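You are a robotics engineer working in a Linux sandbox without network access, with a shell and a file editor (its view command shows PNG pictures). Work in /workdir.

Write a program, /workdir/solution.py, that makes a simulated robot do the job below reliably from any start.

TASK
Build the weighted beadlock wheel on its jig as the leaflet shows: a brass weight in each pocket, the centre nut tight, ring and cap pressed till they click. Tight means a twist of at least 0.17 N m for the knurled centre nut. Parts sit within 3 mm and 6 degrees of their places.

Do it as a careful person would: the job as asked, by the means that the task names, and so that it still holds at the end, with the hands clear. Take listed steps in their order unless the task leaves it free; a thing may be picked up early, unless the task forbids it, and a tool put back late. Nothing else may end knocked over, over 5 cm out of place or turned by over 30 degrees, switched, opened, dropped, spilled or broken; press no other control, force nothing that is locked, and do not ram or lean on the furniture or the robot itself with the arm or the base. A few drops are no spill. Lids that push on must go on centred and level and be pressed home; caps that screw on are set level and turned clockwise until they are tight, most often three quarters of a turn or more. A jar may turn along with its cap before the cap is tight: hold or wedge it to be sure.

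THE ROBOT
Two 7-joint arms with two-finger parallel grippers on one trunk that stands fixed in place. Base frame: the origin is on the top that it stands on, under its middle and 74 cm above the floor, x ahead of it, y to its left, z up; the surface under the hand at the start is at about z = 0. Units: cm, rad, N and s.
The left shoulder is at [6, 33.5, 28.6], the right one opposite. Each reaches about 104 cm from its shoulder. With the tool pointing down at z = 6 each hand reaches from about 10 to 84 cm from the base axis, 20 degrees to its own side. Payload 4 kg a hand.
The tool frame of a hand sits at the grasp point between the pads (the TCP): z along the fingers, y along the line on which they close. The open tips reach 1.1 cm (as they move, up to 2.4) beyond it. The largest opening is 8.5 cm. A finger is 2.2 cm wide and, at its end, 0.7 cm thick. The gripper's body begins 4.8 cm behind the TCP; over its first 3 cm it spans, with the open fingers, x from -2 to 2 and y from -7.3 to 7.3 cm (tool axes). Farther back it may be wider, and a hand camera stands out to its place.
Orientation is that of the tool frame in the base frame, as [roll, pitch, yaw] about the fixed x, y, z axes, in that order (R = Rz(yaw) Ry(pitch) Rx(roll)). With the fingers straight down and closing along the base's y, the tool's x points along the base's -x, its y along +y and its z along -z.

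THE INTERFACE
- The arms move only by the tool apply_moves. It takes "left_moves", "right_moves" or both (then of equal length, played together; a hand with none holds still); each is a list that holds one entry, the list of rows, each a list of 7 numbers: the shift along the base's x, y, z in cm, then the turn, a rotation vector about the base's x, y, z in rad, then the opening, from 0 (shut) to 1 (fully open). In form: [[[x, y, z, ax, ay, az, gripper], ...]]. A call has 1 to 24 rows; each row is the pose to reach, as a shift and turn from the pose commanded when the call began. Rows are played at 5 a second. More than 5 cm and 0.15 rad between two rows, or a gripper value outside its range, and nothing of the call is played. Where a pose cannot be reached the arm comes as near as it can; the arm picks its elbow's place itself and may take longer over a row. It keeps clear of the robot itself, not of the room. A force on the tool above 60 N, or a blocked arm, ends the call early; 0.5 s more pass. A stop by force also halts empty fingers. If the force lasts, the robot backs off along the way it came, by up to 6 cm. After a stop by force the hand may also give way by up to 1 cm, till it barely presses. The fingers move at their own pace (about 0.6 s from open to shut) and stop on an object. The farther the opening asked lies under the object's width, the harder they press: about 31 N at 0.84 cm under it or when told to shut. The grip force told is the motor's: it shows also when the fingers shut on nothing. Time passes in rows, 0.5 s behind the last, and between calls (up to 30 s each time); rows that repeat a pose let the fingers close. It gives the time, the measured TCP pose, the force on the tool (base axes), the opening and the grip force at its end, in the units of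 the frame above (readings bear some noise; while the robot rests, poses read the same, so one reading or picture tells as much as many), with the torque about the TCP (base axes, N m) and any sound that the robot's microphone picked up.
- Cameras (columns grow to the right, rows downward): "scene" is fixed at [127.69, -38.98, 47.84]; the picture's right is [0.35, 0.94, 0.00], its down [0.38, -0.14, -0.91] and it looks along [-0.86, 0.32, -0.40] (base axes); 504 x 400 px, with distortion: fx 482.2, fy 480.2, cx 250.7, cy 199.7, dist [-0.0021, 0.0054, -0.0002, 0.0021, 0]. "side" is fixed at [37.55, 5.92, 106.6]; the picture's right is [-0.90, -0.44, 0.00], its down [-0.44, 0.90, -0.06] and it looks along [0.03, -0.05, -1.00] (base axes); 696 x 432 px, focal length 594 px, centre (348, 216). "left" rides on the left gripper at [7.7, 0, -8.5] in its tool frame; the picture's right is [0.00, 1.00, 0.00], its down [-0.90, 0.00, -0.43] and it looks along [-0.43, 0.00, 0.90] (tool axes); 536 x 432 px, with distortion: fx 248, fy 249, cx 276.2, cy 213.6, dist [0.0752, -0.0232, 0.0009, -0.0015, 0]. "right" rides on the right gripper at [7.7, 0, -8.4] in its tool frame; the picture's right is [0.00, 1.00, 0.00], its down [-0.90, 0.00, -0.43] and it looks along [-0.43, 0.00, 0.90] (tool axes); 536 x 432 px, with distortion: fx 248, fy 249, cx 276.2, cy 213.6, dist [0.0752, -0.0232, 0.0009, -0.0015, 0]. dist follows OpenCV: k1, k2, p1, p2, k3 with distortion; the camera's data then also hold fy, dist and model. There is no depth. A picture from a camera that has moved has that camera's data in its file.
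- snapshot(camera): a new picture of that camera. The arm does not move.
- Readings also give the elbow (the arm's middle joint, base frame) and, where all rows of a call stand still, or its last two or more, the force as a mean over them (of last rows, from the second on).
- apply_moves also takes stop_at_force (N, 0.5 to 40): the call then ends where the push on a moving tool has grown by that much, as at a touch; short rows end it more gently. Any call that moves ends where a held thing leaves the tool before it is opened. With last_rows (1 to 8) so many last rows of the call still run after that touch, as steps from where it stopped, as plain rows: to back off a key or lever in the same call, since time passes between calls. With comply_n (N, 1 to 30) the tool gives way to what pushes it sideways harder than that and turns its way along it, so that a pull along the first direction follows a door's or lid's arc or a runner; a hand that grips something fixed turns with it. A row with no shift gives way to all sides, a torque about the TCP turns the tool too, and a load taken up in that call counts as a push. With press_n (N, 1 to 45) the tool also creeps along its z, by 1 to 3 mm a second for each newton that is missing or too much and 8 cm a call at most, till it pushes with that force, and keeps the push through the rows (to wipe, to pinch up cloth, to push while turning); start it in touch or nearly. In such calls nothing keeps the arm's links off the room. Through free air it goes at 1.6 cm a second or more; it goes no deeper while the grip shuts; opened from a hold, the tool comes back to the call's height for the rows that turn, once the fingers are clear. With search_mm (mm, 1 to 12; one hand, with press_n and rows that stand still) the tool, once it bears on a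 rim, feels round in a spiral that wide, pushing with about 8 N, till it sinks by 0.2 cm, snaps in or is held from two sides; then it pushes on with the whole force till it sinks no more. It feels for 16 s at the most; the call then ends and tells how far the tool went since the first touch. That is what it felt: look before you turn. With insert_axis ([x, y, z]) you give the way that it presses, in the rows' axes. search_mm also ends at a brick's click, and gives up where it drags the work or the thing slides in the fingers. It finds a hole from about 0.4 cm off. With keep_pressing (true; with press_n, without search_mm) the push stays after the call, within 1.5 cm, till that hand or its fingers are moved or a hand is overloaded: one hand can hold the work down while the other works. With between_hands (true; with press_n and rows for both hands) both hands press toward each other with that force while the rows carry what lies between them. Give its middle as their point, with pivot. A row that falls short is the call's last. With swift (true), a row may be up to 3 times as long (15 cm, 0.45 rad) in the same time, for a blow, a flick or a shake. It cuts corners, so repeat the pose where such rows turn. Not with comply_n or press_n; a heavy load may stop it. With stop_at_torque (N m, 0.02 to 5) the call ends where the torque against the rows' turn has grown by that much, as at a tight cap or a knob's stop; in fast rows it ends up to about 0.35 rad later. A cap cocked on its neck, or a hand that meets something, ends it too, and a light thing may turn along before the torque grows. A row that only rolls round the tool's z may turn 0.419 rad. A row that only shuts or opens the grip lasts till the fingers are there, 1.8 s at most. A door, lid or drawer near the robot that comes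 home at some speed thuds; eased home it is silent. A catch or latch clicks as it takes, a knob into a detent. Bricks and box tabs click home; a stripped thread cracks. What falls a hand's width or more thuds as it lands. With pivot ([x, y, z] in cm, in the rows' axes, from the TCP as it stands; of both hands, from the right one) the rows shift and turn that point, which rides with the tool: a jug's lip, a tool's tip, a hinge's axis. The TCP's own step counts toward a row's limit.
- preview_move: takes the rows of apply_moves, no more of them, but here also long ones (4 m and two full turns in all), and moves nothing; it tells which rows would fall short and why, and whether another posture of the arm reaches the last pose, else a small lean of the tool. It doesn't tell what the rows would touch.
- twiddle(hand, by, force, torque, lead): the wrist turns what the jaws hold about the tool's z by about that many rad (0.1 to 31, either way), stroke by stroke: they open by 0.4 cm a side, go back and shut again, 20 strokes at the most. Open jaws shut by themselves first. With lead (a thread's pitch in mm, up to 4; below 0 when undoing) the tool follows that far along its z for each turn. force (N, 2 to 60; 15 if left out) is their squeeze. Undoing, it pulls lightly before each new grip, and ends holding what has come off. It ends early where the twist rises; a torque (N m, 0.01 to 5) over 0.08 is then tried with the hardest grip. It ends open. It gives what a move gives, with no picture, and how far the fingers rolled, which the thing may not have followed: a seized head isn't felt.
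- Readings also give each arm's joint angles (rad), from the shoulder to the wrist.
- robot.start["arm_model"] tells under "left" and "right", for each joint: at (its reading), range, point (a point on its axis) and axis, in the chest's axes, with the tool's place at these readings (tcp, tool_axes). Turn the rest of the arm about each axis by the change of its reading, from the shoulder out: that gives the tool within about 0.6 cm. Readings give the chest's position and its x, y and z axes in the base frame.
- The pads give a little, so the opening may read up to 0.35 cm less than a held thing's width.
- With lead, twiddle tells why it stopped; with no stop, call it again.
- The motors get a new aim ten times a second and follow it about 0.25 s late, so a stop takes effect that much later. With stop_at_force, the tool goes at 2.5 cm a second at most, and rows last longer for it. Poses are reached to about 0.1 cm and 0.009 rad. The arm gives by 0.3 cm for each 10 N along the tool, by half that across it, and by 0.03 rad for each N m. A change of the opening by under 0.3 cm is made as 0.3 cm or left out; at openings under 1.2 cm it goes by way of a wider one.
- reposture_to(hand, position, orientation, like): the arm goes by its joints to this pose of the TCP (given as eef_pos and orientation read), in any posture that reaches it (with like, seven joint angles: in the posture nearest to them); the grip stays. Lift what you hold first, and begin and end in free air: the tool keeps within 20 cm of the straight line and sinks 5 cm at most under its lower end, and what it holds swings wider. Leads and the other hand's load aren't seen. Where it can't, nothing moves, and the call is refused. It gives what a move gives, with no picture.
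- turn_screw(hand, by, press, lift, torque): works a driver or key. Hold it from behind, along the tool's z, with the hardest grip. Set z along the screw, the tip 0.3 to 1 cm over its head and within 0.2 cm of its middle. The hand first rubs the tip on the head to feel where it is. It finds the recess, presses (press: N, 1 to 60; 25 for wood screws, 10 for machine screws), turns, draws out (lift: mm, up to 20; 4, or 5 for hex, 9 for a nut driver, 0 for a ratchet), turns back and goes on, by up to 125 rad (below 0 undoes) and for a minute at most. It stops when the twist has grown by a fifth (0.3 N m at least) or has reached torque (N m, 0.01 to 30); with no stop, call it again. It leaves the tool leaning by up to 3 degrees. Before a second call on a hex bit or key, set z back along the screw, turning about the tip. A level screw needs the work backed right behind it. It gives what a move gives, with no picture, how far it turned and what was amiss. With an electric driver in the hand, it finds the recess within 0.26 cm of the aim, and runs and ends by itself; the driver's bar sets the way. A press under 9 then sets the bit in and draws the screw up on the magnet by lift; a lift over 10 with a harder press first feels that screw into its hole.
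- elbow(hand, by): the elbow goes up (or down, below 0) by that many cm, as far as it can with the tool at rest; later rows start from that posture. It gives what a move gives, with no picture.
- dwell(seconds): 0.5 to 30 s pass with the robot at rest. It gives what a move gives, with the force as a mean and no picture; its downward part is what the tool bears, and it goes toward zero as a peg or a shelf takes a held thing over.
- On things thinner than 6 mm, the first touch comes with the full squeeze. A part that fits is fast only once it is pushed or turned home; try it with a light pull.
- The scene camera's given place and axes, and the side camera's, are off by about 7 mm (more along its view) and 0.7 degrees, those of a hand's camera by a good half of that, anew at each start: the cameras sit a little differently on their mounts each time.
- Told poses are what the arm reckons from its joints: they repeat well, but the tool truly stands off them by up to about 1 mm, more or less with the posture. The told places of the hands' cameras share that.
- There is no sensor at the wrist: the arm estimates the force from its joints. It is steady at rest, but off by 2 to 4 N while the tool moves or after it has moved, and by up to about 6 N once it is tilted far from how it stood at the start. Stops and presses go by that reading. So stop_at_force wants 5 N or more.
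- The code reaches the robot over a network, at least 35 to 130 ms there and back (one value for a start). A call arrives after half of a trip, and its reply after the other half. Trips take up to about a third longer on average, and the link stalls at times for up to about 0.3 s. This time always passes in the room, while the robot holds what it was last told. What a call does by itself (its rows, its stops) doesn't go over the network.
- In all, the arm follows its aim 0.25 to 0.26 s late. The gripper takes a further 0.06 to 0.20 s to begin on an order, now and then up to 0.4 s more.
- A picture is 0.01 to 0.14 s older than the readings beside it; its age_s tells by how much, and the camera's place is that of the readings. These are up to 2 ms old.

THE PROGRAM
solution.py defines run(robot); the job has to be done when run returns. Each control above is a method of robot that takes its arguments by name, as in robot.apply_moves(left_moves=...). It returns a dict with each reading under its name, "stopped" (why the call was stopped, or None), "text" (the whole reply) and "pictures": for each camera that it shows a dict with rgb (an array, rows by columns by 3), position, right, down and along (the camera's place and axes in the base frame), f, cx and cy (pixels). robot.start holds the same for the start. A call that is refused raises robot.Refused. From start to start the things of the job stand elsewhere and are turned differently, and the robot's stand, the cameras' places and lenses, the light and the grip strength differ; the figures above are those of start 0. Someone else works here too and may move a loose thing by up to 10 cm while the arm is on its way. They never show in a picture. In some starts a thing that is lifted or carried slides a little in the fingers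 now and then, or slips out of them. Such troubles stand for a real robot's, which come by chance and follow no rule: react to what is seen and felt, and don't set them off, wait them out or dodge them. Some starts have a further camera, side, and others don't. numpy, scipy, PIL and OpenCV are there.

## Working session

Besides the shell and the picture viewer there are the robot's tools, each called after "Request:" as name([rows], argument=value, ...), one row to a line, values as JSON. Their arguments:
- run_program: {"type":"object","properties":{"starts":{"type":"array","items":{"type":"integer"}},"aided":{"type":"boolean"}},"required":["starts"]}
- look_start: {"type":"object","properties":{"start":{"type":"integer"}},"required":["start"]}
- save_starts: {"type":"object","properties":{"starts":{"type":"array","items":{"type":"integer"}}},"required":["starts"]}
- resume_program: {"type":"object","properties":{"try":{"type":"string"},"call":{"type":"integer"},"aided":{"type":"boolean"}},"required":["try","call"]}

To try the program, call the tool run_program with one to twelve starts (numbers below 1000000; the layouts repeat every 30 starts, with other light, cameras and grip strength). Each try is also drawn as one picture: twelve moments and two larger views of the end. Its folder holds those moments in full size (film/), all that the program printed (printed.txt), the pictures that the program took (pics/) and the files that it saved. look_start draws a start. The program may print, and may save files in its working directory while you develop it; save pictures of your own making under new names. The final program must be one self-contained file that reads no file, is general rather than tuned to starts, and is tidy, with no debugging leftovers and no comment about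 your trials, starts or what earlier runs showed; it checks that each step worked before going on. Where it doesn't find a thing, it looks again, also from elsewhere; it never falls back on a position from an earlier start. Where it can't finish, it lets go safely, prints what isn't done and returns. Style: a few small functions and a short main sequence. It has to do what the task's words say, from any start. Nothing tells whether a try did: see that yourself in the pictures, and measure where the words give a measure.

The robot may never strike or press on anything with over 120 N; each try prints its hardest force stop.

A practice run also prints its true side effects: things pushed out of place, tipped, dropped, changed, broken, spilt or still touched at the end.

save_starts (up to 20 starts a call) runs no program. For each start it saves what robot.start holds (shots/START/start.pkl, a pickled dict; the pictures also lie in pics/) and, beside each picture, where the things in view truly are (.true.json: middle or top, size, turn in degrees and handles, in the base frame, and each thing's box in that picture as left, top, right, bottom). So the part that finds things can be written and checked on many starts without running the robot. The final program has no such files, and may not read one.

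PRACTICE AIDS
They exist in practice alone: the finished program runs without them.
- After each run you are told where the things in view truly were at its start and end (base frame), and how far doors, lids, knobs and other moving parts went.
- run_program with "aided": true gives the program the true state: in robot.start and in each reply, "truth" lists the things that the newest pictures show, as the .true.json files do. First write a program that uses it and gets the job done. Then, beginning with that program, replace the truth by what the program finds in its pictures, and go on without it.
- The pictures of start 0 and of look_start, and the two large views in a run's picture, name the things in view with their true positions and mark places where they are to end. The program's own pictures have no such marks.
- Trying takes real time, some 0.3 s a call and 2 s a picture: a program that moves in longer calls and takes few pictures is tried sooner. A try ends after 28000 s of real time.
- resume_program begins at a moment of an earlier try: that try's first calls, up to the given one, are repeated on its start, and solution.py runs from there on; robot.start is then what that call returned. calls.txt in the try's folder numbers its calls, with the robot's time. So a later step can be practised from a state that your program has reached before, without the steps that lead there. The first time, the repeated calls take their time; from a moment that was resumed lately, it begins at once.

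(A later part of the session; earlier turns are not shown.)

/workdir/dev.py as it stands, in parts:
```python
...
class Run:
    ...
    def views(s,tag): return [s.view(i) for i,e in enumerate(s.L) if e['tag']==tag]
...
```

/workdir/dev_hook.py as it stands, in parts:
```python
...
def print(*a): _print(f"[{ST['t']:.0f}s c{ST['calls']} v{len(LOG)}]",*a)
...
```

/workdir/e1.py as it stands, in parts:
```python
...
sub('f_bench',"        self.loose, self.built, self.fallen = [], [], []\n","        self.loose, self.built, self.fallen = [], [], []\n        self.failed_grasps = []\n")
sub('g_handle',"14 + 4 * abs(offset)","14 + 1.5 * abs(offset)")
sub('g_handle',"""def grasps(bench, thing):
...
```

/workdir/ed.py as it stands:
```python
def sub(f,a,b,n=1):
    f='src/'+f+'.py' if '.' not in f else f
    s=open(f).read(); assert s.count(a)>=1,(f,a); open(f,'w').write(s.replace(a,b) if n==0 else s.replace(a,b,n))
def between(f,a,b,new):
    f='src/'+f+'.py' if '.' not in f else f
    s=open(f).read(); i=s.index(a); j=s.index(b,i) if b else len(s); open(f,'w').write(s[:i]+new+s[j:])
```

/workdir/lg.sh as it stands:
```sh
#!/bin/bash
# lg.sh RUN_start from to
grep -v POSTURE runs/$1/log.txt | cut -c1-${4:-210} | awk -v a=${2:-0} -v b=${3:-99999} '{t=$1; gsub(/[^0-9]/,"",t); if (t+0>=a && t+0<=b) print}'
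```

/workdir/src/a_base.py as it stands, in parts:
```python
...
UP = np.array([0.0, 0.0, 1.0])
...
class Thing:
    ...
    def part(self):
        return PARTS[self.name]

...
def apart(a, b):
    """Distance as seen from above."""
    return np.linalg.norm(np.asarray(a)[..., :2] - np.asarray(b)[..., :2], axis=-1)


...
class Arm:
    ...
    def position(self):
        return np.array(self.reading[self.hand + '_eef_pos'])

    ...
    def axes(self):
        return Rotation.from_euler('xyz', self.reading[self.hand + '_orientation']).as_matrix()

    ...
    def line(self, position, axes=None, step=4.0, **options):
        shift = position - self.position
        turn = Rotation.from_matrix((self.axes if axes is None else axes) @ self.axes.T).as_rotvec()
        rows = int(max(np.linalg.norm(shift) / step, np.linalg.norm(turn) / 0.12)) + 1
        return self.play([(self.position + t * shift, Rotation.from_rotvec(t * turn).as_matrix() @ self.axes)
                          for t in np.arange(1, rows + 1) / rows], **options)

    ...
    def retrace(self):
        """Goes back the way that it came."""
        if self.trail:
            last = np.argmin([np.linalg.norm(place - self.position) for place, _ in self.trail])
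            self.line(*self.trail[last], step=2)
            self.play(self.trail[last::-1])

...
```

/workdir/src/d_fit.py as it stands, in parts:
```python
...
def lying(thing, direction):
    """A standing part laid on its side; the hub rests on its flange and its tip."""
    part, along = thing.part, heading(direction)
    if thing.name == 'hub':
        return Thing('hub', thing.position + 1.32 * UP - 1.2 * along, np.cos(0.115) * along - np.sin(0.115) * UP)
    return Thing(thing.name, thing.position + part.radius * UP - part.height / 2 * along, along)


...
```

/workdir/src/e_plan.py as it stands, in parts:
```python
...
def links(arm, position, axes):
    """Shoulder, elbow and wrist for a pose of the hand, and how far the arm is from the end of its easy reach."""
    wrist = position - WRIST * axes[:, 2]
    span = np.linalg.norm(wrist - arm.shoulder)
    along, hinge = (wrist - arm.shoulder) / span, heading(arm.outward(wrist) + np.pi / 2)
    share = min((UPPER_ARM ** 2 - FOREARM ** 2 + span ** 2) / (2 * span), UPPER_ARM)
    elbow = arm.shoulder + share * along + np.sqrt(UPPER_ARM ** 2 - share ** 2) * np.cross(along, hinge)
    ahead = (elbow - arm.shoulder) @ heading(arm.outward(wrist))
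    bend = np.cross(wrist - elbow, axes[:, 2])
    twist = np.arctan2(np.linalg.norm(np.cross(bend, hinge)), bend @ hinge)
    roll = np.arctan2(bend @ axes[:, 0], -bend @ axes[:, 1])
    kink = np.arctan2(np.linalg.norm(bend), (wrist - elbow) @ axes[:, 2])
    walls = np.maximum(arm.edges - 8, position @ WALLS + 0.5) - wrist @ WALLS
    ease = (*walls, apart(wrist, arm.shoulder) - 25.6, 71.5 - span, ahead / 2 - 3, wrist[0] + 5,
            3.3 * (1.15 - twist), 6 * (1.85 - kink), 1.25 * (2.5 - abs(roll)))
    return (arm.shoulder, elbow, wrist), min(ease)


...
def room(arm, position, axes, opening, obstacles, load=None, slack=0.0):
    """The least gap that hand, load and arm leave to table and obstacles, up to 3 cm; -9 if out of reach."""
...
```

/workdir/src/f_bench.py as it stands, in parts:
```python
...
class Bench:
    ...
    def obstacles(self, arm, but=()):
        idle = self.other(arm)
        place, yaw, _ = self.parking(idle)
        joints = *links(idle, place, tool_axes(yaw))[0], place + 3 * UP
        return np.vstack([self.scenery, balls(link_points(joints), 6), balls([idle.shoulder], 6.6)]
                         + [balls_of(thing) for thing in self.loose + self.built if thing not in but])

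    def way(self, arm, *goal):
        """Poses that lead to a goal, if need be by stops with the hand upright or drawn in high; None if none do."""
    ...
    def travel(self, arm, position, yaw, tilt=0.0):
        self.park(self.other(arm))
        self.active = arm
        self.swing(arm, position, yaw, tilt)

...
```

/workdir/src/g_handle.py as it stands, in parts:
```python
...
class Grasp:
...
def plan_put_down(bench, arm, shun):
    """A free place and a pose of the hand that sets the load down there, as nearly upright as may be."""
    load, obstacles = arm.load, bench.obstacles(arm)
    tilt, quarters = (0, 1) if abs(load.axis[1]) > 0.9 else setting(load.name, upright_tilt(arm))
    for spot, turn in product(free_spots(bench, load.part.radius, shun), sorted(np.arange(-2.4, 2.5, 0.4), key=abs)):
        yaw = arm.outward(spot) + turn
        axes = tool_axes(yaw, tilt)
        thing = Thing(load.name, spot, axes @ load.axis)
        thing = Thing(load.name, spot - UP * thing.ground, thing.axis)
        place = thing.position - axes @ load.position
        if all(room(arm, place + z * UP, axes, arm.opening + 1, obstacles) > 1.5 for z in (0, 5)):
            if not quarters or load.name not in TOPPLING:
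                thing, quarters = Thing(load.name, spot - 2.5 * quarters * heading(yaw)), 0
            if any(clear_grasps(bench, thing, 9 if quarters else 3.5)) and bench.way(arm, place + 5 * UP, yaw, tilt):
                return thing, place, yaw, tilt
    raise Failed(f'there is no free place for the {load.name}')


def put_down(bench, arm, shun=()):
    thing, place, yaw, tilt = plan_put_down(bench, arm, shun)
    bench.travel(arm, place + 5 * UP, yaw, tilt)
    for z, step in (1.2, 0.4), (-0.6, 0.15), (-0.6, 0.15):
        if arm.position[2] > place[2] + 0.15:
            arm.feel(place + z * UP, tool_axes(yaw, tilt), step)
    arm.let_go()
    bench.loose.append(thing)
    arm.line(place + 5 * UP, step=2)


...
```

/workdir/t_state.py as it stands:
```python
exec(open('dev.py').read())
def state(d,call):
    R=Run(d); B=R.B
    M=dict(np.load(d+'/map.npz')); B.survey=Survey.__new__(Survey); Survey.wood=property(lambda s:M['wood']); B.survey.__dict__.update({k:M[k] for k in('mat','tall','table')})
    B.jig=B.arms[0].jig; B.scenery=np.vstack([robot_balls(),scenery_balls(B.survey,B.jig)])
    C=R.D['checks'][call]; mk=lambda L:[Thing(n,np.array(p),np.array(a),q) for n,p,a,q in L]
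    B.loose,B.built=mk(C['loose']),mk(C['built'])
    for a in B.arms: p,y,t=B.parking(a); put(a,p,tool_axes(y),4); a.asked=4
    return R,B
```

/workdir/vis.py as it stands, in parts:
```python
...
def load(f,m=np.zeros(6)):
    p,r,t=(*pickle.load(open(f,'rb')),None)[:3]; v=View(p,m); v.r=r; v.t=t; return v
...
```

Request:
run_program(starts=[255,256,260,254,240,261], aided=true)

```text
start 255: the program ran to its end; ended at 635 s after 318 calls; force stops 0; side effects: none; picture: runs/040_start255/film.png
truly, at the start (base frame, cm): hex hub middle [27.7, -28.9, 3.9], turned -119.0 degrees; brass disc middle [15.6, -5.9, 0.4], turned 98.0 degrees; inner rim middle [42.0, -8.9, 0.9], turned 119.0 degrees; trail tyre middle [39.2, 27.7, 1.9], turned -171.0 degrees; retaining plate middle [12.8, 4.5, 0.6], turned 57.0 degrees; spoked outer rim middle [36.2, -49.1, 0.6], turned 72.0 degrees; brass weight middle [29.2, -18.2, 1.1], turned -146.0 degrees; brass weight middle [19.1, -13.4, 1.1], turned 157.0 degrees; brass weight middle [16.3, 22.4, 1.1], turned 78.0 degrees; brass weight middle [36.8, -1.3, 1.1], turned 99.0 degrees; brass weight middle [27.9, -8.8, 1.9], turned -92.0 degrees; brass weight middle [27.2, 19.3, 1.1], turned 151.0 degrees; beadlock ring middle [39.1, -31.1, 2.5], turned -69.0 degrees; knurled centre nut middle [22.5, -23.3, 0.8], turned 149.0 degrees; hub cap middle [24.8, -4.0, 0.6], turned -160.0 degrees; leaflet middle [60.5, -15.7, 13.3], turned -88.0 degrees
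truly, at the end (base frame, cm): hex hub middle [41.9, 8.1, 3.9], turned 172.0 degrees; brass disc middle [15.6, -5.9, 0.4], turned 98.0 degrees; inner rim middle [42.0, -8.9, 0.9], turned 119.0 degrees; trail tyre middle [39.2, 27.7, 1.9], turned -171.0 degrees; retaining plate middle [19.7, 0.2, 0.6], turned 87.0 degrees; spoked outer rim middle [36.2, -49.1, 0.6], turned 72.0 degrees; brass weight middle [29.2, -18.2, 1.1], turned -146.0 degrees; brass weight middle [19.1, -13.4, 1.1], turned 157.0 degrees; brass weight middle [16.3, 22.4, 1.1], turned 78.0 degrees; brass weight middle [36.5, 0.3, 0.6], turned -169.0 degrees; brass weight middle [38.1, -15.9, 1.1], turned -14.0 degrees; brass weight middle [27.2, 19.3, 1.1], turned 151.0 degrees; beadlock ring middle [39.1, -31.1, 2.5], turned -69.0 degrees; knurled centre nut middle [22.5, -23.3, 0.8], turned 149.0 degrees; hub cap middle [24.8, -4.0, 0.6], turned -160.0 degrees; weight block middle [29.2, 6.0, 0.6], turned -90.0 degrees

start 256: the program ran to its end; ended at 251 s after 133 calls; force stops 0; side effects: weight plate is still touched; picture: runs/040_start256/film.png
truly, at the start (base frame, cm): hex hub middle [4.5, -23.6, 3.9], turned 12.0 degrees; brass disc middle [31.2, -28.2, 0.4], turned -12.0 degrees; inner rim middle [17.0, 5.4, 0.9], turned 110.0 degrees; trail tyre middle [33.3, 35.2, 1.9], turned -74.0 degrees; retaining plate middle [32.3, 20.0, 0.6], turned -179.0 degrees; spoked outer rim middle [18.8, -22.4, 0.6], turned 18.0 degrees; brass weight middle [9.6, 7.1, 1.1], turned 53.0 degrees; brass weight middle [15.0, -1.1, 1.1], turned -95.0 degrees; brass weight middle [38.6, -6.2, 1.1], turned -47.0 degrees; brass weight middle [26.0, 8.5, 1.9], turned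 -110.0 degrees; brass weight middle [35.4, 4.2, 1.1], turned -153.0 degrees; brass weight middle [15.4, 39.3, 1.1], turned -117.0 degrees; beadlock ring middle [28.8, -12.0, 2.5], turned -112.0 degrees; knurled centre nut middle [17.0, -30.8, 0.8], turned 43.0 degrees; hub cap middle [41.4, 0.4, 0.6], turned -41.0 degrees; ring rest middle [30.4, -8.1, 1.1], turned -112.0 degrees
truly, at the end (base frame, cm): hex hub middle [4.5, -23.6, 3.9], turned 12.0 degrees; brass disc middle [31.2, -28.2, 0.4], turned -12.0 degrees; inner rim middle [17.0, 5.4, 0.9], turned 110.0 degrees; trail tyre middle [33.3, 35.2, 1.9], turned -74.0 degrees; retaining plate middle [37.4, 16.9, 10.4], turned 175.0 degrees; spoked outer rim middle [18.8, -22.4, 0.6], turned 18.0 degrees; brass weight middle [9.6, 7.1, 1.1], turned 53.0 degrees; brass weight middle [15.0, -1.1, 1.1], turned -95.0 degrees; brass weight middle [38.6, -6.2, 1.1], turned -47.0 degrees; brass weight middle [16.0, 12.0, 1.1], turned -111.0 degrees; brass weight middle [35.4, 4.2, 1.1], turned -153.0 degrees; brass weight middle [15.4, 39.3, 1.1], turned -117.0 degrees; beadlock ring middle [28.8, -12.0, 2.5], turned -112.0 degrees; knurled centre nut middle [17.0, -30.8, 0.8], turned 43.0 degrees; hub cap middle [41.4, 0.4, 0.6], turned -41.0 degrees; weight block middle [24.2, 21.0, 0.6], turned -90.0 degrees

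start 260: the program ran to its end; ended at 615 s after 299 calls; force stops 0; side effects: none; picture: runs/040_start260/film.png
truly, at the start (base frame, cm): hex hub middle [43.9, -39.9, 3.9], turned 81.0 degrees; brass disc middle [50.5, -29.7, 0.4], turned -176.0 degrees; inner rim middle [17.7, 39.3, 0.9], turned 152.0 degrees; trail tyre middle [37.8, 32.0, 1.9], turned 85.0 degrees; retaining plate middle [24.2, 26.9, 0.6], turned 20.0 degrees; spoked outer rim middle [12.7, -2.6, 0.6], turned 113.0 degrees; brass weight middle [29.7, -12.1, 1.1], turned 33.0 degrees; brass weight middle [28.7, -1.9, 1.9], turned -7.0 degrees; brass weight middle [41.9, 20.0, 1.1], turned 148.0 degrees; brass weight middle [50.7, 23.3, 1.1], turned -15.0 degrees; brass weight middle [45.6, 5.9, 1.1], turned 12.0 degrees; brass weight middle [33.1, -8.8, 1.1], turned 173.0 degrees; beadlock ring middle [41.2, -9.0, 2.5], turned -100.0 degrees; knurled centre nut middle [24.7, -8.6, 0.8], turned -98.0 degrees; hub cap middle [15.7, -17.5, 0.6], turned 86.0 degrees; leaflet middle [60.4, -1.5, 13.3], turned -81.0 degrees
truly, at the end (base frame, cm): hex hub middle [30.5, 0.0, 6.1], turned 35.0 degrees; brass disc middle [50.5, -29.7, 0.4], turned -176.0 degrees; inner rim middle [17.7, 39.3, 0.9], turned 152.0 degrees; trail tyre middle [37.8, 32.0, 1.9], turned 85.0 degrees; retaining plate middle [24.2, 26.9, 0.6], turned 20.0 degrees; spoked outer rim middle [12.7, -2.6, 0.6], turned 113.0 degrees; brass weight middle [29.7, -12.1, 1.1], turned 33.0 degrees; brass weight middle [38.0, 6.2, 1.1], turned -3.0 degrees; brass weight middle [41.9, 20.0, 1.1], turned 148.0 degrees; brass weight middle [50.7, 23.3, 1.1], turned -15.0 degrees; brass weight middle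 [45.6, 5.9, 1.1], turned 12.0 degrees; brass weight middle [33.1, -8.8, 1.1], turned 173.0 degrees; beadlock ring middle [41.2, -9.0, 2.5], turned -100.0 degrees; knurled centre nut middle [24.7, -8.6, 0.8], turned -98.0 degrees; hub cap middle [15.7, -17.5, 0.6], turned 86.0 degrees; ring rest middle [41.9, -4.8, 1.1], turned -100.0 degrees

start 254: the program ran to its end; ended at 853 s after 383 calls; force stops 0; side effects: none; picture: runs/040_start254/film.png
truly, at the start (base frame, cm): hex hub middle [41.7, -15.9, 3.9], turned -160.0 degrees; brass disc middle [47.9, -41.9, 0.4], turned -132.0 degrees; inner rim middle [39.2, -8.5, 0.9], turned 170.0 degrees; trail tyre middle [48.5, 22.2, 1.9], turned -76.0 degrees; retaining plate middle [11.5, -3.5, 0.6], turned 108.0 degrees; spoked outer rim middle [24.9, -15.7, 0.6], turned -49.0 degrees; brass weight middle [30.1, -24.6, 1.1], turned 141.0 degrees; brass weight middle [26.8, -2.6, 1.1], turned -148.0 degrees; brass weight middle [16.8, 14.4, 1.1], turned 91.0 degrees; brass weight middle [35.0, -2.9, 1.1], turned -157.0 degrees; brass weight middle [19.5, -22.6, 1.1], turned 2.0 degrees; brass weight middle [25.1, 19.5, 1.1], turned 19.0 degrees; beadlock ring middle [37.5, -32.0, 2.5], turned -95.0 degrees; knurled centre nut middle [21.9, -42.7, 0.8], turned 40.0 degrees; hub cap middle [37.6, -47.4, 0.6], turned -144.0 degrees; ring rest middle [37.9, -27.8, 1.1], turned -95.0 degrees
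truly, at the end (base frame, cm): hex hub middle [30.5, -10.0, 6.1], turned -145.0 degrees; brass disc middle [47.9, -41.9, 0.4], turned -132.0 degrees; inner rim middle [39.2, -8.5, 0.9], turned 170.0 degrees; trail tyre middle [48.5, 22.2, 1.9], turned -76.0 degrees; retaining plate middle [51.2, -66.8, 0.6], turned 128.0 degrees; spoked outer rim middle [24.7, -15.7, 0.6], turned -50.0 degrees; brass weight middle [30.1, -24.6, 1.1], turned 141.0 degrees; brass weight middle [26.8, -2.6, 1.1], turned -148.0 degrees; brass weight middle [16.8, 14.4, 1.1], turned 91.0 degrees; brass weight middle [35.0, -2.9, 1.1], turned -157.0 degrees; brass weight middle [19.5, -22.6, 1.1], turned 2.0 degrees; brass weight middle [25.1, 19.5, 1.1], turned 19.0 degrees; beadlock ring middle [37.5, -32.0, 2.5], turned -95.0 degrees; knurled centre nut middle [21.9, -42.7, 0.8], turned 40.0 degrees; hub cap middle [37.6, -47.4, 0.6], turned -144.0 degrees; weight block middle [29.2, 6.0, 0.6], turned -90.0 degrees

start 240: the program ran to its end; ended at 569 s after 294 calls; force stops 0; side effects: none; picture: runs/040_start240/film.png
truly, at the start (base frame, cm): hex hub middle [52.6, 4.6, 3.9], turned -30.0 degrees; brass disc middle [65.4, -4.1, 0.4], turned -108.0 degrees; inner rim middle [32.1, -28.4, 0.9], turned 116.0 degrees; trail tyre middle [22.0, 17.3, 1.9], turned 94.0 degrees; retaining plate middle [50.5, -19.6, 0.6], turned 31.0 degrees; spoked outer rim middle [56.8, -4.8, 0.6], turned 74.0 degrees; brass weight middle [33.1, -18.5, 1.1], turned 110.0 degrees; brass weight middle [22.1, 0.6, 1.1], turned 46.0 degrees; brass weight middle [40.6, 5.1, 1.1], turned 126.0 degrees; brass weight middle [37.1, -12.2, 1.1], turned 152.0 degrees; brass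 weight middle [9.4, -0.5, 1.1], turned -153.0 degrees; brass weight middle [48.1, -3.6, 1.9], turned -44.0 degrees; beadlock ring middle [68.4, 7.5, 2.5], turned -6.0 degrees; knurled centre nut middle [64.4, -10.4, 0.8], turned -125.0 degrees; hub cap middle [84.7, 5.8, 0.6], turned -149.0 degrees; leaflet middle [55.8, 25.5, 13.3], turned -6.0 degrees
truly, at the end (base frame, cm): hex hub middle [45.0, -4.5, 6.1], turned -55.0 degrees; brass disc middle [65.4, -4.1, 0.4], turned -108.0 degrees; inner rim middle [32.1, -28.4, 0.9], turned 116.0 degrees; trail tyre middle [22.0, 17.3, 1.9], turned 94.0 degrees; retaining plate middle [50.5, -19.6, 0.6], turned 31.0 degrees; spoked outer rim middle [56.8, -4.8, 0.6], turned 74.0 degrees; brass weight middle [33.1, -18.5, 1.1], turned 110.0 degrees; brass weight middle [22.1, 0.6, 1.1], turned 46.0 degrees; brass weight middle [40.6, 5.1, 1.1], turned 126.0 degrees; brass weight middle [37.1, -12.2, 1.1], turned 152.0 degrees; brass weight middle [9.4, -0.5, 1.1], turned -153.0 degrees; brass weight middle [45.9, -14.0, 1.1], turned -38.0 degrees; beadlock ring middle [68.4, 7.5, 2.5], turned -6.0 degrees; knurled centre nut middle [64.4, -10.4, 0.8], turned -125.0 degrees; hub cap middle [84.7, 5.8, 0.6], turned -149.0 degrees; weight block middle [29.0, -5.8, 0.6], turned 0.0 degrees

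start 261: the program ran to its end; ended at 248 s after 131 calls; force stops 0; side effects: weight plate is still touched; picture: runs/040_start261/film.png
truly, at the start (base frame, cm): hex hub middle [31.1, -14.9, 3.9], turned 89.0 degrees; brass disc middle [36.9, -7.2, 0.4], turned 38.0 degrees; inner rim middle [37.4, 8.4, 0.9], turned -119.0 degrees; trail tyre middle [37.7, 29.9, 1.9], turned -46.0 degrees; retaining plate middle [13.3, 11.8, 0.6], turned -78.0 degrees; spoked outer rim middle [2.2, -19.2, 0.6], turned 25.0 degrees; brass weight middle [23.6, -1.0, 1.9], turned 120.0 degrees; brass weight middle [30.7, 0.2, 1.1], turned 129.0 degrees; brass weight middle [40.4, 15.2, 1.1], turned 165.0 degrees; brass weight middle [17.7, -19.1, 1.1], turned -55.0 degrees; brass weight middle [6.4, 10.5, 1.1], turned -83.0 degrees; brass weight middle [26.3, 21.4, 1.1], turned -161.0 degrees; beadlock ring middle [28.7, -29.7, 2.5], turned -64.0 degrees; knurled centre nut middle [16.4, -37.4, 0.8], turned 162.0 degrees; hub cap middle [36.5, -26.2, 0.6], turned -105.0 degrees; ring rest middle [26.9, -26.0, 1.1], turned -64.0 degrees
truly, at the end (base frame, cm): hex hub middle [31.1, -14.9, 3.9], turned 89.0 degrees; brass disc middle [36.9, -7.2, 0.4], turned 38.0 degrees; inner rim middle [37.4, 8.4, 0.9], turned -119.0 degrees; trail tyre middle [37.7, 29.9, 1.9], turned -46.0 degrees; retaining plate middle [16.3, 5.5, 10.5], turned -108.0 degrees; spoked outer rim middle [2.2, -19.2, 0.6], turned 25.0 degrees; brass weight middle [36.1, 0.2, 1.1], turned 84.0 degrees; brass weight middle [30.7, 0.2, 1.1], turned 129.0 degrees; brass weight middle [40.4, 15.2, 1.1], turned 165.0 degrees; brass weight middle [17.7, -19.1, 1.1], turned -55.0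 degrees; brass weight middle [6.4, 10.5, 1.1], turned -83.0 degrees; brass weight middle [26.3, 21.4, 1.1], turned -161.0 degrees; beadlock ring middle [28.7, -29.7, 2.5], turned -64.0 degrees; knurled centre nut middle [16.4, -37.4, 0.8], turned 162.0 degrees; hub cap middle [36.5, -26.2, 0.6], turned -105.0 degrees; weight block middle [24.2, 11.0, 0.6], turned -90.0 degrees
```

```bash
cd /workdir; for s in 255 260 254 240; do echo == $s; ./lg.sh 040_start$s 200 9999 150 | grep -v "stock\|== \|sight\| ~ .*row [0-9]*: F\|TRUE\|true odd\|was let go" | sed 's/ load .*//' | tail -32; done
```

```text
== 255
[444s c223 v80]   inspect plate[19.75  0.25] -> plate[19.8   0.27  0.  ] q0.50 err[ 0.1   0.07 -0.05]
[460s c228 v82]   inspect hub[ 28. -29.] -> hub[ 27.73 -29.07   0.  ] q0.34 err[ 0.03 -0.17  0.  ]
[490s c242 v84]   picked left rel0.0 tilt0 off0 gap1.1 o1.41
[493s c244 v84] INJECT
[580s c285 v102]   inspect hub[41.75 -5.25] -> hub[41.26 -6.43  1.32] ax[ 0.26  0.96 -0.11] q0.28 err[ 0.26 -0.18 -0.03] T97
[596s c293 v104]   picked right rel0.7 tilt0.62 off0 gap1.1 o1.37
[616s c300 v104]   put down hub[42.  8.  0.] q0.00
[619s c301 v104]     ~  r  [36.23, 13.35, 11.73] F [-0.8, 1.8, 0.3] ['right hand out of reach, approached as far as the arm can: row 5 (row 5: the arm
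[620s c302 v104]     ~  r  [36.25, 13.33, 11.73] F [-0.8, 1.9, 0.3] ['right hand out of reach, approached as far as the arm can: row 1 (row 1: the arm
[621s c303 v104]     ~  r  [36.25, 13.33, 11.73] F [-0.9, 1.9, 0.3] ['right hand out of reach, approached as far as the arm can: row 1 (row 1: the arm
[621s c303 v104] Trying again, as the right arm was held up on its way.
[622s c304 v104]     ~  r  [36.25, 13.33, 11.73] F [-0.8, 1.9, 0.3] ['right hand out of reach, approached as far as the arm can: row 1 (row 1: the arm
[623s c305 v104]     ~  r  [36.25, 13.33, 11.73] F [-0.8, 1.8, 0.3] ['right hand out of reach, approached as far as the arm can: row 1 (row 1: the arm
[624s c306 v104]     ~  r  [36.25, 13.33, 11.73] F [-0.8, 1.8, 0.3] ['right hand out of reach, approached as far as the arm can: row 1 (row 1: the arm
[624s c306 v104] Trying again, as the right arm was held up on its way.
[625s c307 v104]     ~  r  [36.25, 13.33, 11.73] F [-0.8, 1.8, 0.4] ['right hand out of reach, approached as far as the arm can: row 1 (row 1: the arm
[626s c308 v104]     ~  r  [36.25, 13.33, 11.73] F [-0.9, 1.8, 0.3] ['right hand out of reach, approached as far as the arm can: row 1 (row 1: the arm
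[627s c309 v104]     ~  r  [36.25, 13.33, 11.74] F [-0.8, 1.9, 0.3] ['right hand out of reach, approached as far as the arm can: row 1 (row 1: the arm
[627s c309 v104] Trying again, as the right arm was held up on its way.
[628s c310 v104]     ~  r  [36.25, 13.33, 11.73] F [-0.8, 1.9, 0.4] ['right hand out of reach, approached as far as the arm can: row 1 (row 1: the arm
[629s c311 v104]     ~  r  [36.25, 13.33, 11.73] F [-0.7, 1.8, 0.3] ['right hand out of reach, approached as far as the arm can: row 1 (row 1: the arm
[629s c312 v104]     ~  r  [36.25, 13.33, 11.73] F [-0.7, 1.9, 0.3] ['right hand out of reach, approached as far as the arm can: row 1 (row 1: the arm
[629s c312 v104] Trying again, as the right arm was held up on its way.
[631s c313 v104]     ~  r  [36.25, 13.33, 11.73] F [-0.8, 1.9, 0.3] ['right hand out of reach, approached as far as the arm can: row 1 (row 1: the arm
[632s c314 v104]     ~  r  [36.25, 13.33, 11.73] F [-0.8, 1.8, 0.3] ['right hand out of reach, approached as far as the arm can: row 1 (row 1: the arm
[632s c315 v104]     ~  r  [36.25, 13.33, 11.73] F [-0.7, 1.9, 0.3] ['right hand out of reach, approached as far as the arm can: row 1 (row 1: the arm
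[632s c315 v104] Trying again, as the right arm was held up on its way.
[634s c316 v104]     ~  r  [36.25, 13.33, 11.73] F [-0.8, 2.0, 0.3] ['right hand out of reach, approached as far as the arm can: row 1 (row 1: the arm
[634s c317 v104]     ~  r  [36.25, 13.33, 11.73] F [-0.8, 1.9, 0.3] ['right hand out of reach, approached as far as the arm can: row 1 (row 1: the arm
[635s c318 v104]     ~  r  [36.25, 13.33, 11.73] F [-0.8, 2.0, 0.3] ['right hand out of reach, approached as far as the arm can: row 1 (row 1: the arm
[635s c318 v104] Stopped the right arm was held up on its way
[635s c318 v104] wall 694 cpu 62 MB 369
== 260
[206s c108 v40]   picked right rel0.0 tilt0 off0 gap1.1 o1.4
[211s c110 v40] INJECT
[299s c151 v58]   inspect hub[31.75  0.5 ] -> hub[30.69  0.9   2.12] ax[ 0.96  0.26 -0.11] q0.19 err[ 0.63  0.42 -0.73] T123
[311s c154 v59] Trying again, as the hub has moved.
[320s c158 v61]   inspect hub[30.69  0.9 ] -> hub[30.42  0.89  2.12] ax[ 0.96  0.25 -0.11] q0.21 err[ 0.36  0.38 -0.73] T123
[320s c158 v61]   roll_out False
[337s c168 v63]   picked left rel1.2 tilt0 off0 gap1.1 o1.37
[349s c173 v63]   put down hub[22.   6.   1.2] ax[-0.27 -0.96  0.  ] q0.00
[355s c177 v65]   inspect hub[22.  6.] -> hub[21.96  6.32  1.32] ax[-0.25 -0.96 -0.11] q0.40 err[-0.01  0.08 -0.03] T97
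[372s c186 v67]   picked left rel-0.8 tilt0.62 off0 gap1.1 o1.37
[391s c192 v67]   put down hub[ 20. -22.   0.] q0.00
[405s c197 v69]   inspect hub[ 20. -22.] -> hub[ 20.08 -21.95   0.  ] q0.43 err[-0.02  0.05  0.  ]
[421s c207 v71]   picked left rel0.0 tilt0 off0 gap1.1 o1.37
[424s c209 v71] INJECT
[512s c250 v89]   inspect hub[29.75 -3.75] -> hub[28.99 -2.81  2.12] ax[ 0.7  -0.7  -0.11] q0.35 err[ 0.02 -0.05  0.37] T104
[529s c259 v91]   picked right rel-1.7 tilt0.62 off0 gap1.1 o1.37
[550s c267 v91]   put down hub[42. 10.  0.] q0.00
[550s c267 v91] Trying again, as the right arm found no way to [ 36. -58.  35.].
[577s c276 v93]   inspect hub[42. 10.] -> hub[41.88 10.03  0.  ] q0.43 err[-0.02 -0.07  0.  ]
[593s c286 v95]   picked right rel0.0 tilt0 off0 gap1.1 o1.4
[612s c297 v96]     ~  r {'press_n': 10, 'stop_at_torque': 0.3} [30.5, 0.05, 5.75] F [2.1, -1.4, 0.2] ['row 17: the torque grew by the amount asked'] 
[615s c299 v96] hub built
[615s c299 v96] wall 687 cpu 65 MB 371
== 254
[206s c112 v40]   picked right rel0.0 tilt0 off0 gap1.1 o1.6
[214s c117 v40]   put down plate[20. -4.  0.] q0.00
[222s c121 v42]   inspect plate[20. -4.] -> plate[19.97 -3.94  0.  ] q0.61 err[ 0.07  0.06 -0.05]
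[239s c132 v44]   picked right rel0.4 tilt0.7 off0 gap1.1 o4.52
[274s c141 v44]   put down plate[ 49.65 -66.12   0.  ] q0.00
[286s c146 v46]   inspect plate[ 49.65 -66.12] -> plate[ 49.54 -66.48   1.17] ax[-0.01  0.   -1.  ] q0.73 err[0.04 0.02 0.02] T180
[301s c155 v48]   picked right rel1.3 tilt0.7 off0 gap1.1 o4.52
[326s c163 v48]   put down plate[ 51.61 -66.09   0.  ] q0.00
[338s c168 v50]   inspect plate[ 51.61 -66.09] -> plate[ 51.17 -66.7    0.  ] q0.65 err[-0.03  0.1  -0.05]
[353s c173 v52]   inspect hub[ 41.75 -16.25] -> hub[ 41.7  -15.78   0.  ] q0.41 err[-0.    0.12  0.  ]
[367s c183 v54]   picked right rel0.0 tilt0 off0 gap1.1 o1.4
[370s c185 v54] INJECT
[459s c227 v72]   inspect hub[ 27.25 -11.5 ] -> hub[ 28.68 -11.33   2.12] ax[-0.99 -0.01 -0.11] q0.33 err[ 0.1  -0.28  0.37] T104
[475s c237 v74]   picked left rel-2.0 tilt0.62 off0 gap1.1 o1.36
[506s c245 v74]   put down hub[60. 20.  0.] q0.00
[506s c245 v74] Trying again, as the left arm found no way to [36. 58. 35.].
[560s c257 v76]   inspect hub[60. 20.] -> hub[60.14 20.04  0.  ] q0.44 err[0.14 0.04 0.  ]
[576s c267 v78]   picked left rel0.0 tilt0 off0 gap1.1 o1.4
[583s c270 v78]     ~  l  [27.5, -13.22, 12.97] F [-1.4, -1.0, 0.2] ['heard: thud'] 
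[583s c270 v78] INJECT
[670s c311 v96]   inspect hub[ 28.5  -12.75] -> hub[ 29.3  -12.15   2.12] ax[-0.85 -0.51 -0.11] q0.34 err[-0.13  0.27 -0.13] T93
[684s c320 v98]   picked right rel-0.2 tilt0 off0 gap1.1 o1.36
[693s c325 v98]   put down hub[ 20.   -10.     1.19] ax[-0.98 -0.22 -0.  ] q0.00
[713s c332 v100]   inspect hub[ 20. -10.] -> hub[20.47 -9.8   1.32] ax[-0.96 -0.26 -0.11] q0.38 err[ 0.13 -0.1   0.07] T97
[728s c342 v102]   picked left rel-1.6 tilt0.62 off0 gap1.1 o1.36
[761s c351 v102]   put down hub[60. 20.  0.] q0.00
[761s c351 v102] Trying again, as the left arm found no way to [36. 58. 35.].
[816s c364 v104]   inspect hub[60. 20.] -> hub[60.18 19.97  0.  ] q0.41 err[0.08 0.07 0.  ]
[830s c372 v106]   picked left rel0.1 tilt0 off0 gap1.1 o1.4
[849s c380 v107]     ~  l {'press_n': 10, 'stop_at_torque': 0.3} [30.77, -9.98, 5.85] F [-2.6, 1.0, 8.1] [] 
[853s c383 v107] hub built
[853s c383 v107] wall 917 cpu 112 MB 360
== 240
[201s c110 v40]   picked right rel0.0 tilt0 off0 gap1.1 o1.4
[204s c112 v40]     ~  r  [44.0, -1.17, 12.98] F [-0.2, 0.9, 0.3] ['heard: thud'] 
[204s c112 v40] INJECT
[297s c155 v58]   inspect hub[44.   -1.25] -> hub[43.82 -1.28  0.8 ] q0.53 err[ 0.02  0.02 -0.  ]
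[314s c165 v60]   picked left rel-0.4 tilt0 off0 gap1.1 o1.4
[316s c167 v60] INJECT
[411s c210 v78]   inspect hub[46. -6.] -> hub[44.38 -4.04  2.12] ax[ 0.29 -0.95 -0.11] q0.17 err[-0.5   0.15 -0.73] T123
[430s c221 v80]   picked right rel-1.9 tilt0 off0.9 gap1.1 o1.36
[441s c226 v80]   put down hub[ 52.   -12.     1.19] ax[ 0.93 -0.36  0.  ] q0.00
[447s c230 v82]   inspect hub[ 52. -12.] -> hub[ 52.82 -11.95   1.19] ax[ 0.94 -0.34  0.  ] q0.36 err[0.29 0.14 0.39] T97
[464s c240 v84]   picked right rel-0.8 tilt0 off0 gap1.1 o1.4
[473s c245 v84]   put down hub[ 54.  -12.    1.2] ax[ 0.71 -0.71 -0.  ] q0.00
[479s c249 v86]   inspect hub[ 54. -12.] -> hub[ 53.89 -11.78   1.32] ax[ 0.7  -0.7  -0.11] q0.39 err[0.23 0.07 0.07] T97
[498s c260 v88]   picked right rel-1.2 tilt0.62 off0 gap1.1 o1.4
[518s c267 v88]   put down hub[ 60. -20.   0.] q0.00
[532s c272 v90]   inspect hub[ 60. -20.] -> hub[ 60.07 -20.07   0.  ] q0.44 err[0.17 0.03 0.  ]
[547s c282 v92]   picked right rel0.0 tilt0 off0 gap1.1 o1.36
[564s c291 v93]     ~  r {'press_n': 10, 'stop_at_torque': 0.3} [44.99, -4.19, 5.77] F [-3.6, 0.0, 10.8] [] 
[569s c294 v93] hub built
[569s c294 v93] wall 642 cpu 57 MB 364
```

```bash
cd /workdir; grep -E "c30[0-3] " runs/040_start255/log.txt | cut -c1-520; grep -h "out of reach" runs/03[0-9]*/log.txt | cut -c1-20 | wc -l; grep -l "out of reach" runs/03[0-9]*/log.txt; grep -c "no way" runs/03[0-9]*/log.txt | grep -v ":0"
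```

```text
[616s c300 v104]     ~ POSTURE right [1.775, 1.44, 1.161, 1.14, -0.155, 1.328, -1.794] [40.69, 9.2, 8.34]
[616s c300 v104]   put down hub[42.  8.  0.] q0.00
[619s c301 v104]     ~  r  [36.23, 13.35, 11.73] F [-0.8, 1.8, 0.3] ['right hand out of reach, approached as far as the arm can: row 5 (row 5: the arm would meet the other arm; short by 0.6 cm and 0.0 rad)'] [1.676, 1.272, 0.717, 0.963, 0.257, 1.534, -2.049]
[620s c302 v104]     ~  r  [36.25, 13.33, 11.73] F [-0.8, 1.9, 0.3] ['right hand out of reach, approached as far as the arm can: row 1 (row 1: the arm would meet the other arm; short by 0.6 cm and 0.0 rad)'] [1.676, 1.272, 0.717, 0.962, 0.257, 1.534, -2.049]
[621s c303 v104]     ~  r  [36.25, 13.33, 11.73] F [-0.9, 1.9, 0.3] ['right hand out of reach, approached as far as the arm can: row 1 (row 1: the arm would meet the other arm; short by 0.6 cm and 0.0 rad)'] [1.676, 1.272, 0.717, 0.963, 0.257, 1.534, -2.049]
[621s c303 v104] Trying again, as the right arm was held up on its way.
27
runs/030_start188/log.txt
runs/033_start212/log.txt
runs/030_start188/log.txt:7
runs/039_start256/log.txt:1
```

```bash
cd /workdir; cat > t_e.py <<'E'
from ed import *
A,C,D,E_,F,G,H=['src/'+n+'.py' for n in('a_base','c_survey','d_fit','e_plan','f_bench','g_handle','h_build')]
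sub(A,"""            last = np.argmin([np.linalg.norm(place - self.position) for place, _ in self.trail])
""","""            last = max(np.argmin([np.linalg.norm(place - self.position) for place, _ in self.trail]) - 1, 0)
""")
sub(E_,"""    ease = (*walls, apart""","""    other = np.linalg.norm(wrist - arm.shoulder * [1, -1, 1]) - 13 - 12 * apart(axes[:, 2], UP)
    ease = (*walls, other, apart""")
sub(G,"    load, obstacles = arm.load, bench.obstacles(arm)\n","    load, obstacles, above = arm.load, bench.obstacles(arm), max(arm.load.part.height + 2, 5) * UP\n")
sub(G,"room(arm, place + z * UP, axes, arm.opening + 1, obstacles) > 1.5 for z in (0, 5)):","room(arm, position, axes, arm.opening + 1, obstacles) > 1.5 for position in (place, place + above)):")
sub(G,"""bench.way(arm, place + 5 * UP, yaw, tilt):
                return thing, place, yaw, tilt""","""bench.way(arm, place + above, yaw, tilt):
                return thing, place, above, yaw, tilt""")
sub(G,"""    thing, place, yaw, tilt = plan_put_down(bench, arm, shun)
    bench.travel(arm, place + 5 * UP, yaw, tilt)""","""    thing, place, above, yaw, tilt = plan_put_down(bench, arm, shun)
    bench.travel(arm, place + above, yaw, tilt)""")
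sub(G,"    arm.line(place + 5 * UP, step=2)","    arm.line(place + above, step=2)")
E
python t_e.py; cat > t_pd.py <<'E'
import os; os.environ['OMP_NUM_THREADS']='1'; os.environ['OPENBLAS_NUM_THREADS']='1'
exec(open('t_state.py').read())
from multiprocessing import Pool
runs={}
for f in sorted(glob.glob('runs/03[038]*/map.npz')): runs[int(f.split('start')[1].split('/')[0])%30]=f[:-8]
def job(l):
    d=runs[l]; C=pickle.load(open(d+'/views.pkl','rb'))['checks']; out=f'{l}:'
    for name,calls in (('hub',sorted(C)[:1]),('ring',[c for c in sorted(C) if len(C[c]['built'])>=11][:1])):
      for c in calls:
        R,B=state(d,c)
        for a in B.arms:
            a.edges=B.survey.edges; B.active=a
            t=Thing('ring',np.array([30,0,.5]),-UP) if name=='ring' else lying(Thing('hub',np.array([30,0,0.])),0)
            g=Grasp(a,0,0.7 if name=='ring' else .62,0,1,1.1); a.load=Thing(name,(t.position-g.position(t))@g.axes,t.axis@g.axes)
            t0=time.time()
            try: r=plan_put_down(B,a,()); out+=f' {name} {a.hand[0]}{r[1][:2].round()}'
            except Failed: out+=f' {name} {a.hand[0]} NONE'
            out+=f'({time.time()-t0:.0f})'; a.load=None
    return out
with Pool(2) as P: print('\n'.join(P.map(job,sorted(runs),1)))
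E
timeout 560 python t_pd.py
```

```text
0: hub l[ 54. -15.](1) hub r[ 60. -22.](1)
1: hub l[59. 20.](1) hub r[ 47. -69.](2)
2: hub l[60. 36.](2) hub r[39. 58.](6)
3: hub l[ 51. -52.](5) hub r[61. 47.](5)
4: hub l[60. 34.](2) hub r[ 60. -34.](3)
5: hub l[60. 28.](3) hub r[ 60. -36.](3) ring l[60. 28.](1) ring r[ 62. -34.](1)
6: hub l[60. 38.](3) hub r[62. 13.](5) ring l[60. 38.](1) ring r NONE(2)
7: hub l[ 55. -50.](5) hub r[55. 50.](6) ring l NONE(2) ring r NONE(2)
8: hub l[49. 67.](2) hub r[ 59. -16.](3) ring l[47. 69.](1) ring r[ 57. -14.](2)
9: hub l[53. 63.](3) hub r[ 60. -34.](3) ring l[53. 63.](2) ring r[ 60. -30.](1)
10: hub l[ 54. -15.](1) hub r[ 58. -16.](1) ring l[ 36. -21.](1) ring r[ 68. -30.](1)
12: hub l[60. 34.](3) hub r[ 60. -34.](3) ring l[60. 30.](1) ring r NONE(3)
13: hub l[59. 46.](4) hub r[ 45. -71.](3) ring l[59. 48.](2) ring r[ 45. -71.](1)
14: hub l[60. 24.](3) hub r[ 51. -65.](2)
16: hub l[ 61. -47.](8) hub r[ 60. -30.](3) ring l[62. 34.](1) ring r NONE(3)
18: hub l[47. -3.](3) hub r[ 55. -56.](3) ring l NONE(3) ring r[ 49. -67.](1)
19: hub l[60. 34.](3) hub r[ 60. -34.](3) ring l[57. 54.](2) ring r[ 60. -30.](2)
20: hub l[60. 34.](3) hub r[ 60. -34.](3) ring l[60. 30.](1) ring r[ 57. -54.](1)
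21: hub l[60. 30.](3) hub r[67. 43.](7) ring l NONE(2) ring r NONE(2)
23: hub l[55. 10.](3) hub r[ 45. -71.](2) ring l[55. 10.](1) ring r[ 45. -71.](1)
26: hub l[60. 34.](3) hub r[ 55. -56.](2) ring l[60. 30.](1) ring r NONE(3)
27: hub l[51. 65.](3) hub r[ 59. -20.](3) ring l NONE(3) ring r[ 60. -30.](1)
28: hub l[ 49. -54.](6) hub r[67. 43.](8) ring l NONE(3) ring r NONE(3)
29: hub l[60. 34.](3) hub r[69. 41.](7) ring l[60. 30.](1) ring r NONE(3)
```

```bash
cd /workdir; cat src/*.py dev_hook.py > solution.py; python -m py_compile solution.py && echo ok; timeout 500 python sim.py 1 7 17 2>&1 | tail -8; awk 'length>120' src/*.py
```

```text
ok
== 1 [ 30.53 -15.02] The wheel is built.
   cap[ 19. -42.]r t0.35 o0 g1.1 | put cap[ 28. -26.] | 668s cpu 13
== 7 [20.42 -4.99] The wheel is built.
   disc[ 21. -42.]r t0.35 o0 g1.1 | put disc[ 22. -20.] | weight[21. 35.]l t0.35 o0 g1.1 | put weight[22. 26.] | weight[24. 32.]l t0.35 o0 g1.1 | put weight[26.  4.] | weight[7. 2.]r t0.5 o0 g1.1 | put weight[26.  4.] | outer rim[  8. -20.]l t-0.2 o0 g1.1 | put outer rim[ 16. -18.] | nut[ 18. -31.]l t0.2 o0 g1.1 | put nut[ 20. -16.] | 864s cpu 23
== 17 [44.99 -4.53] The wheel is built.
   put weight[56. -2.] | put weight[ 46. -14.] | outer rim[75. 10.]l t-0.2 o0 g1.1 | put outer rim[56.  0.] | 675s cpu 15
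```

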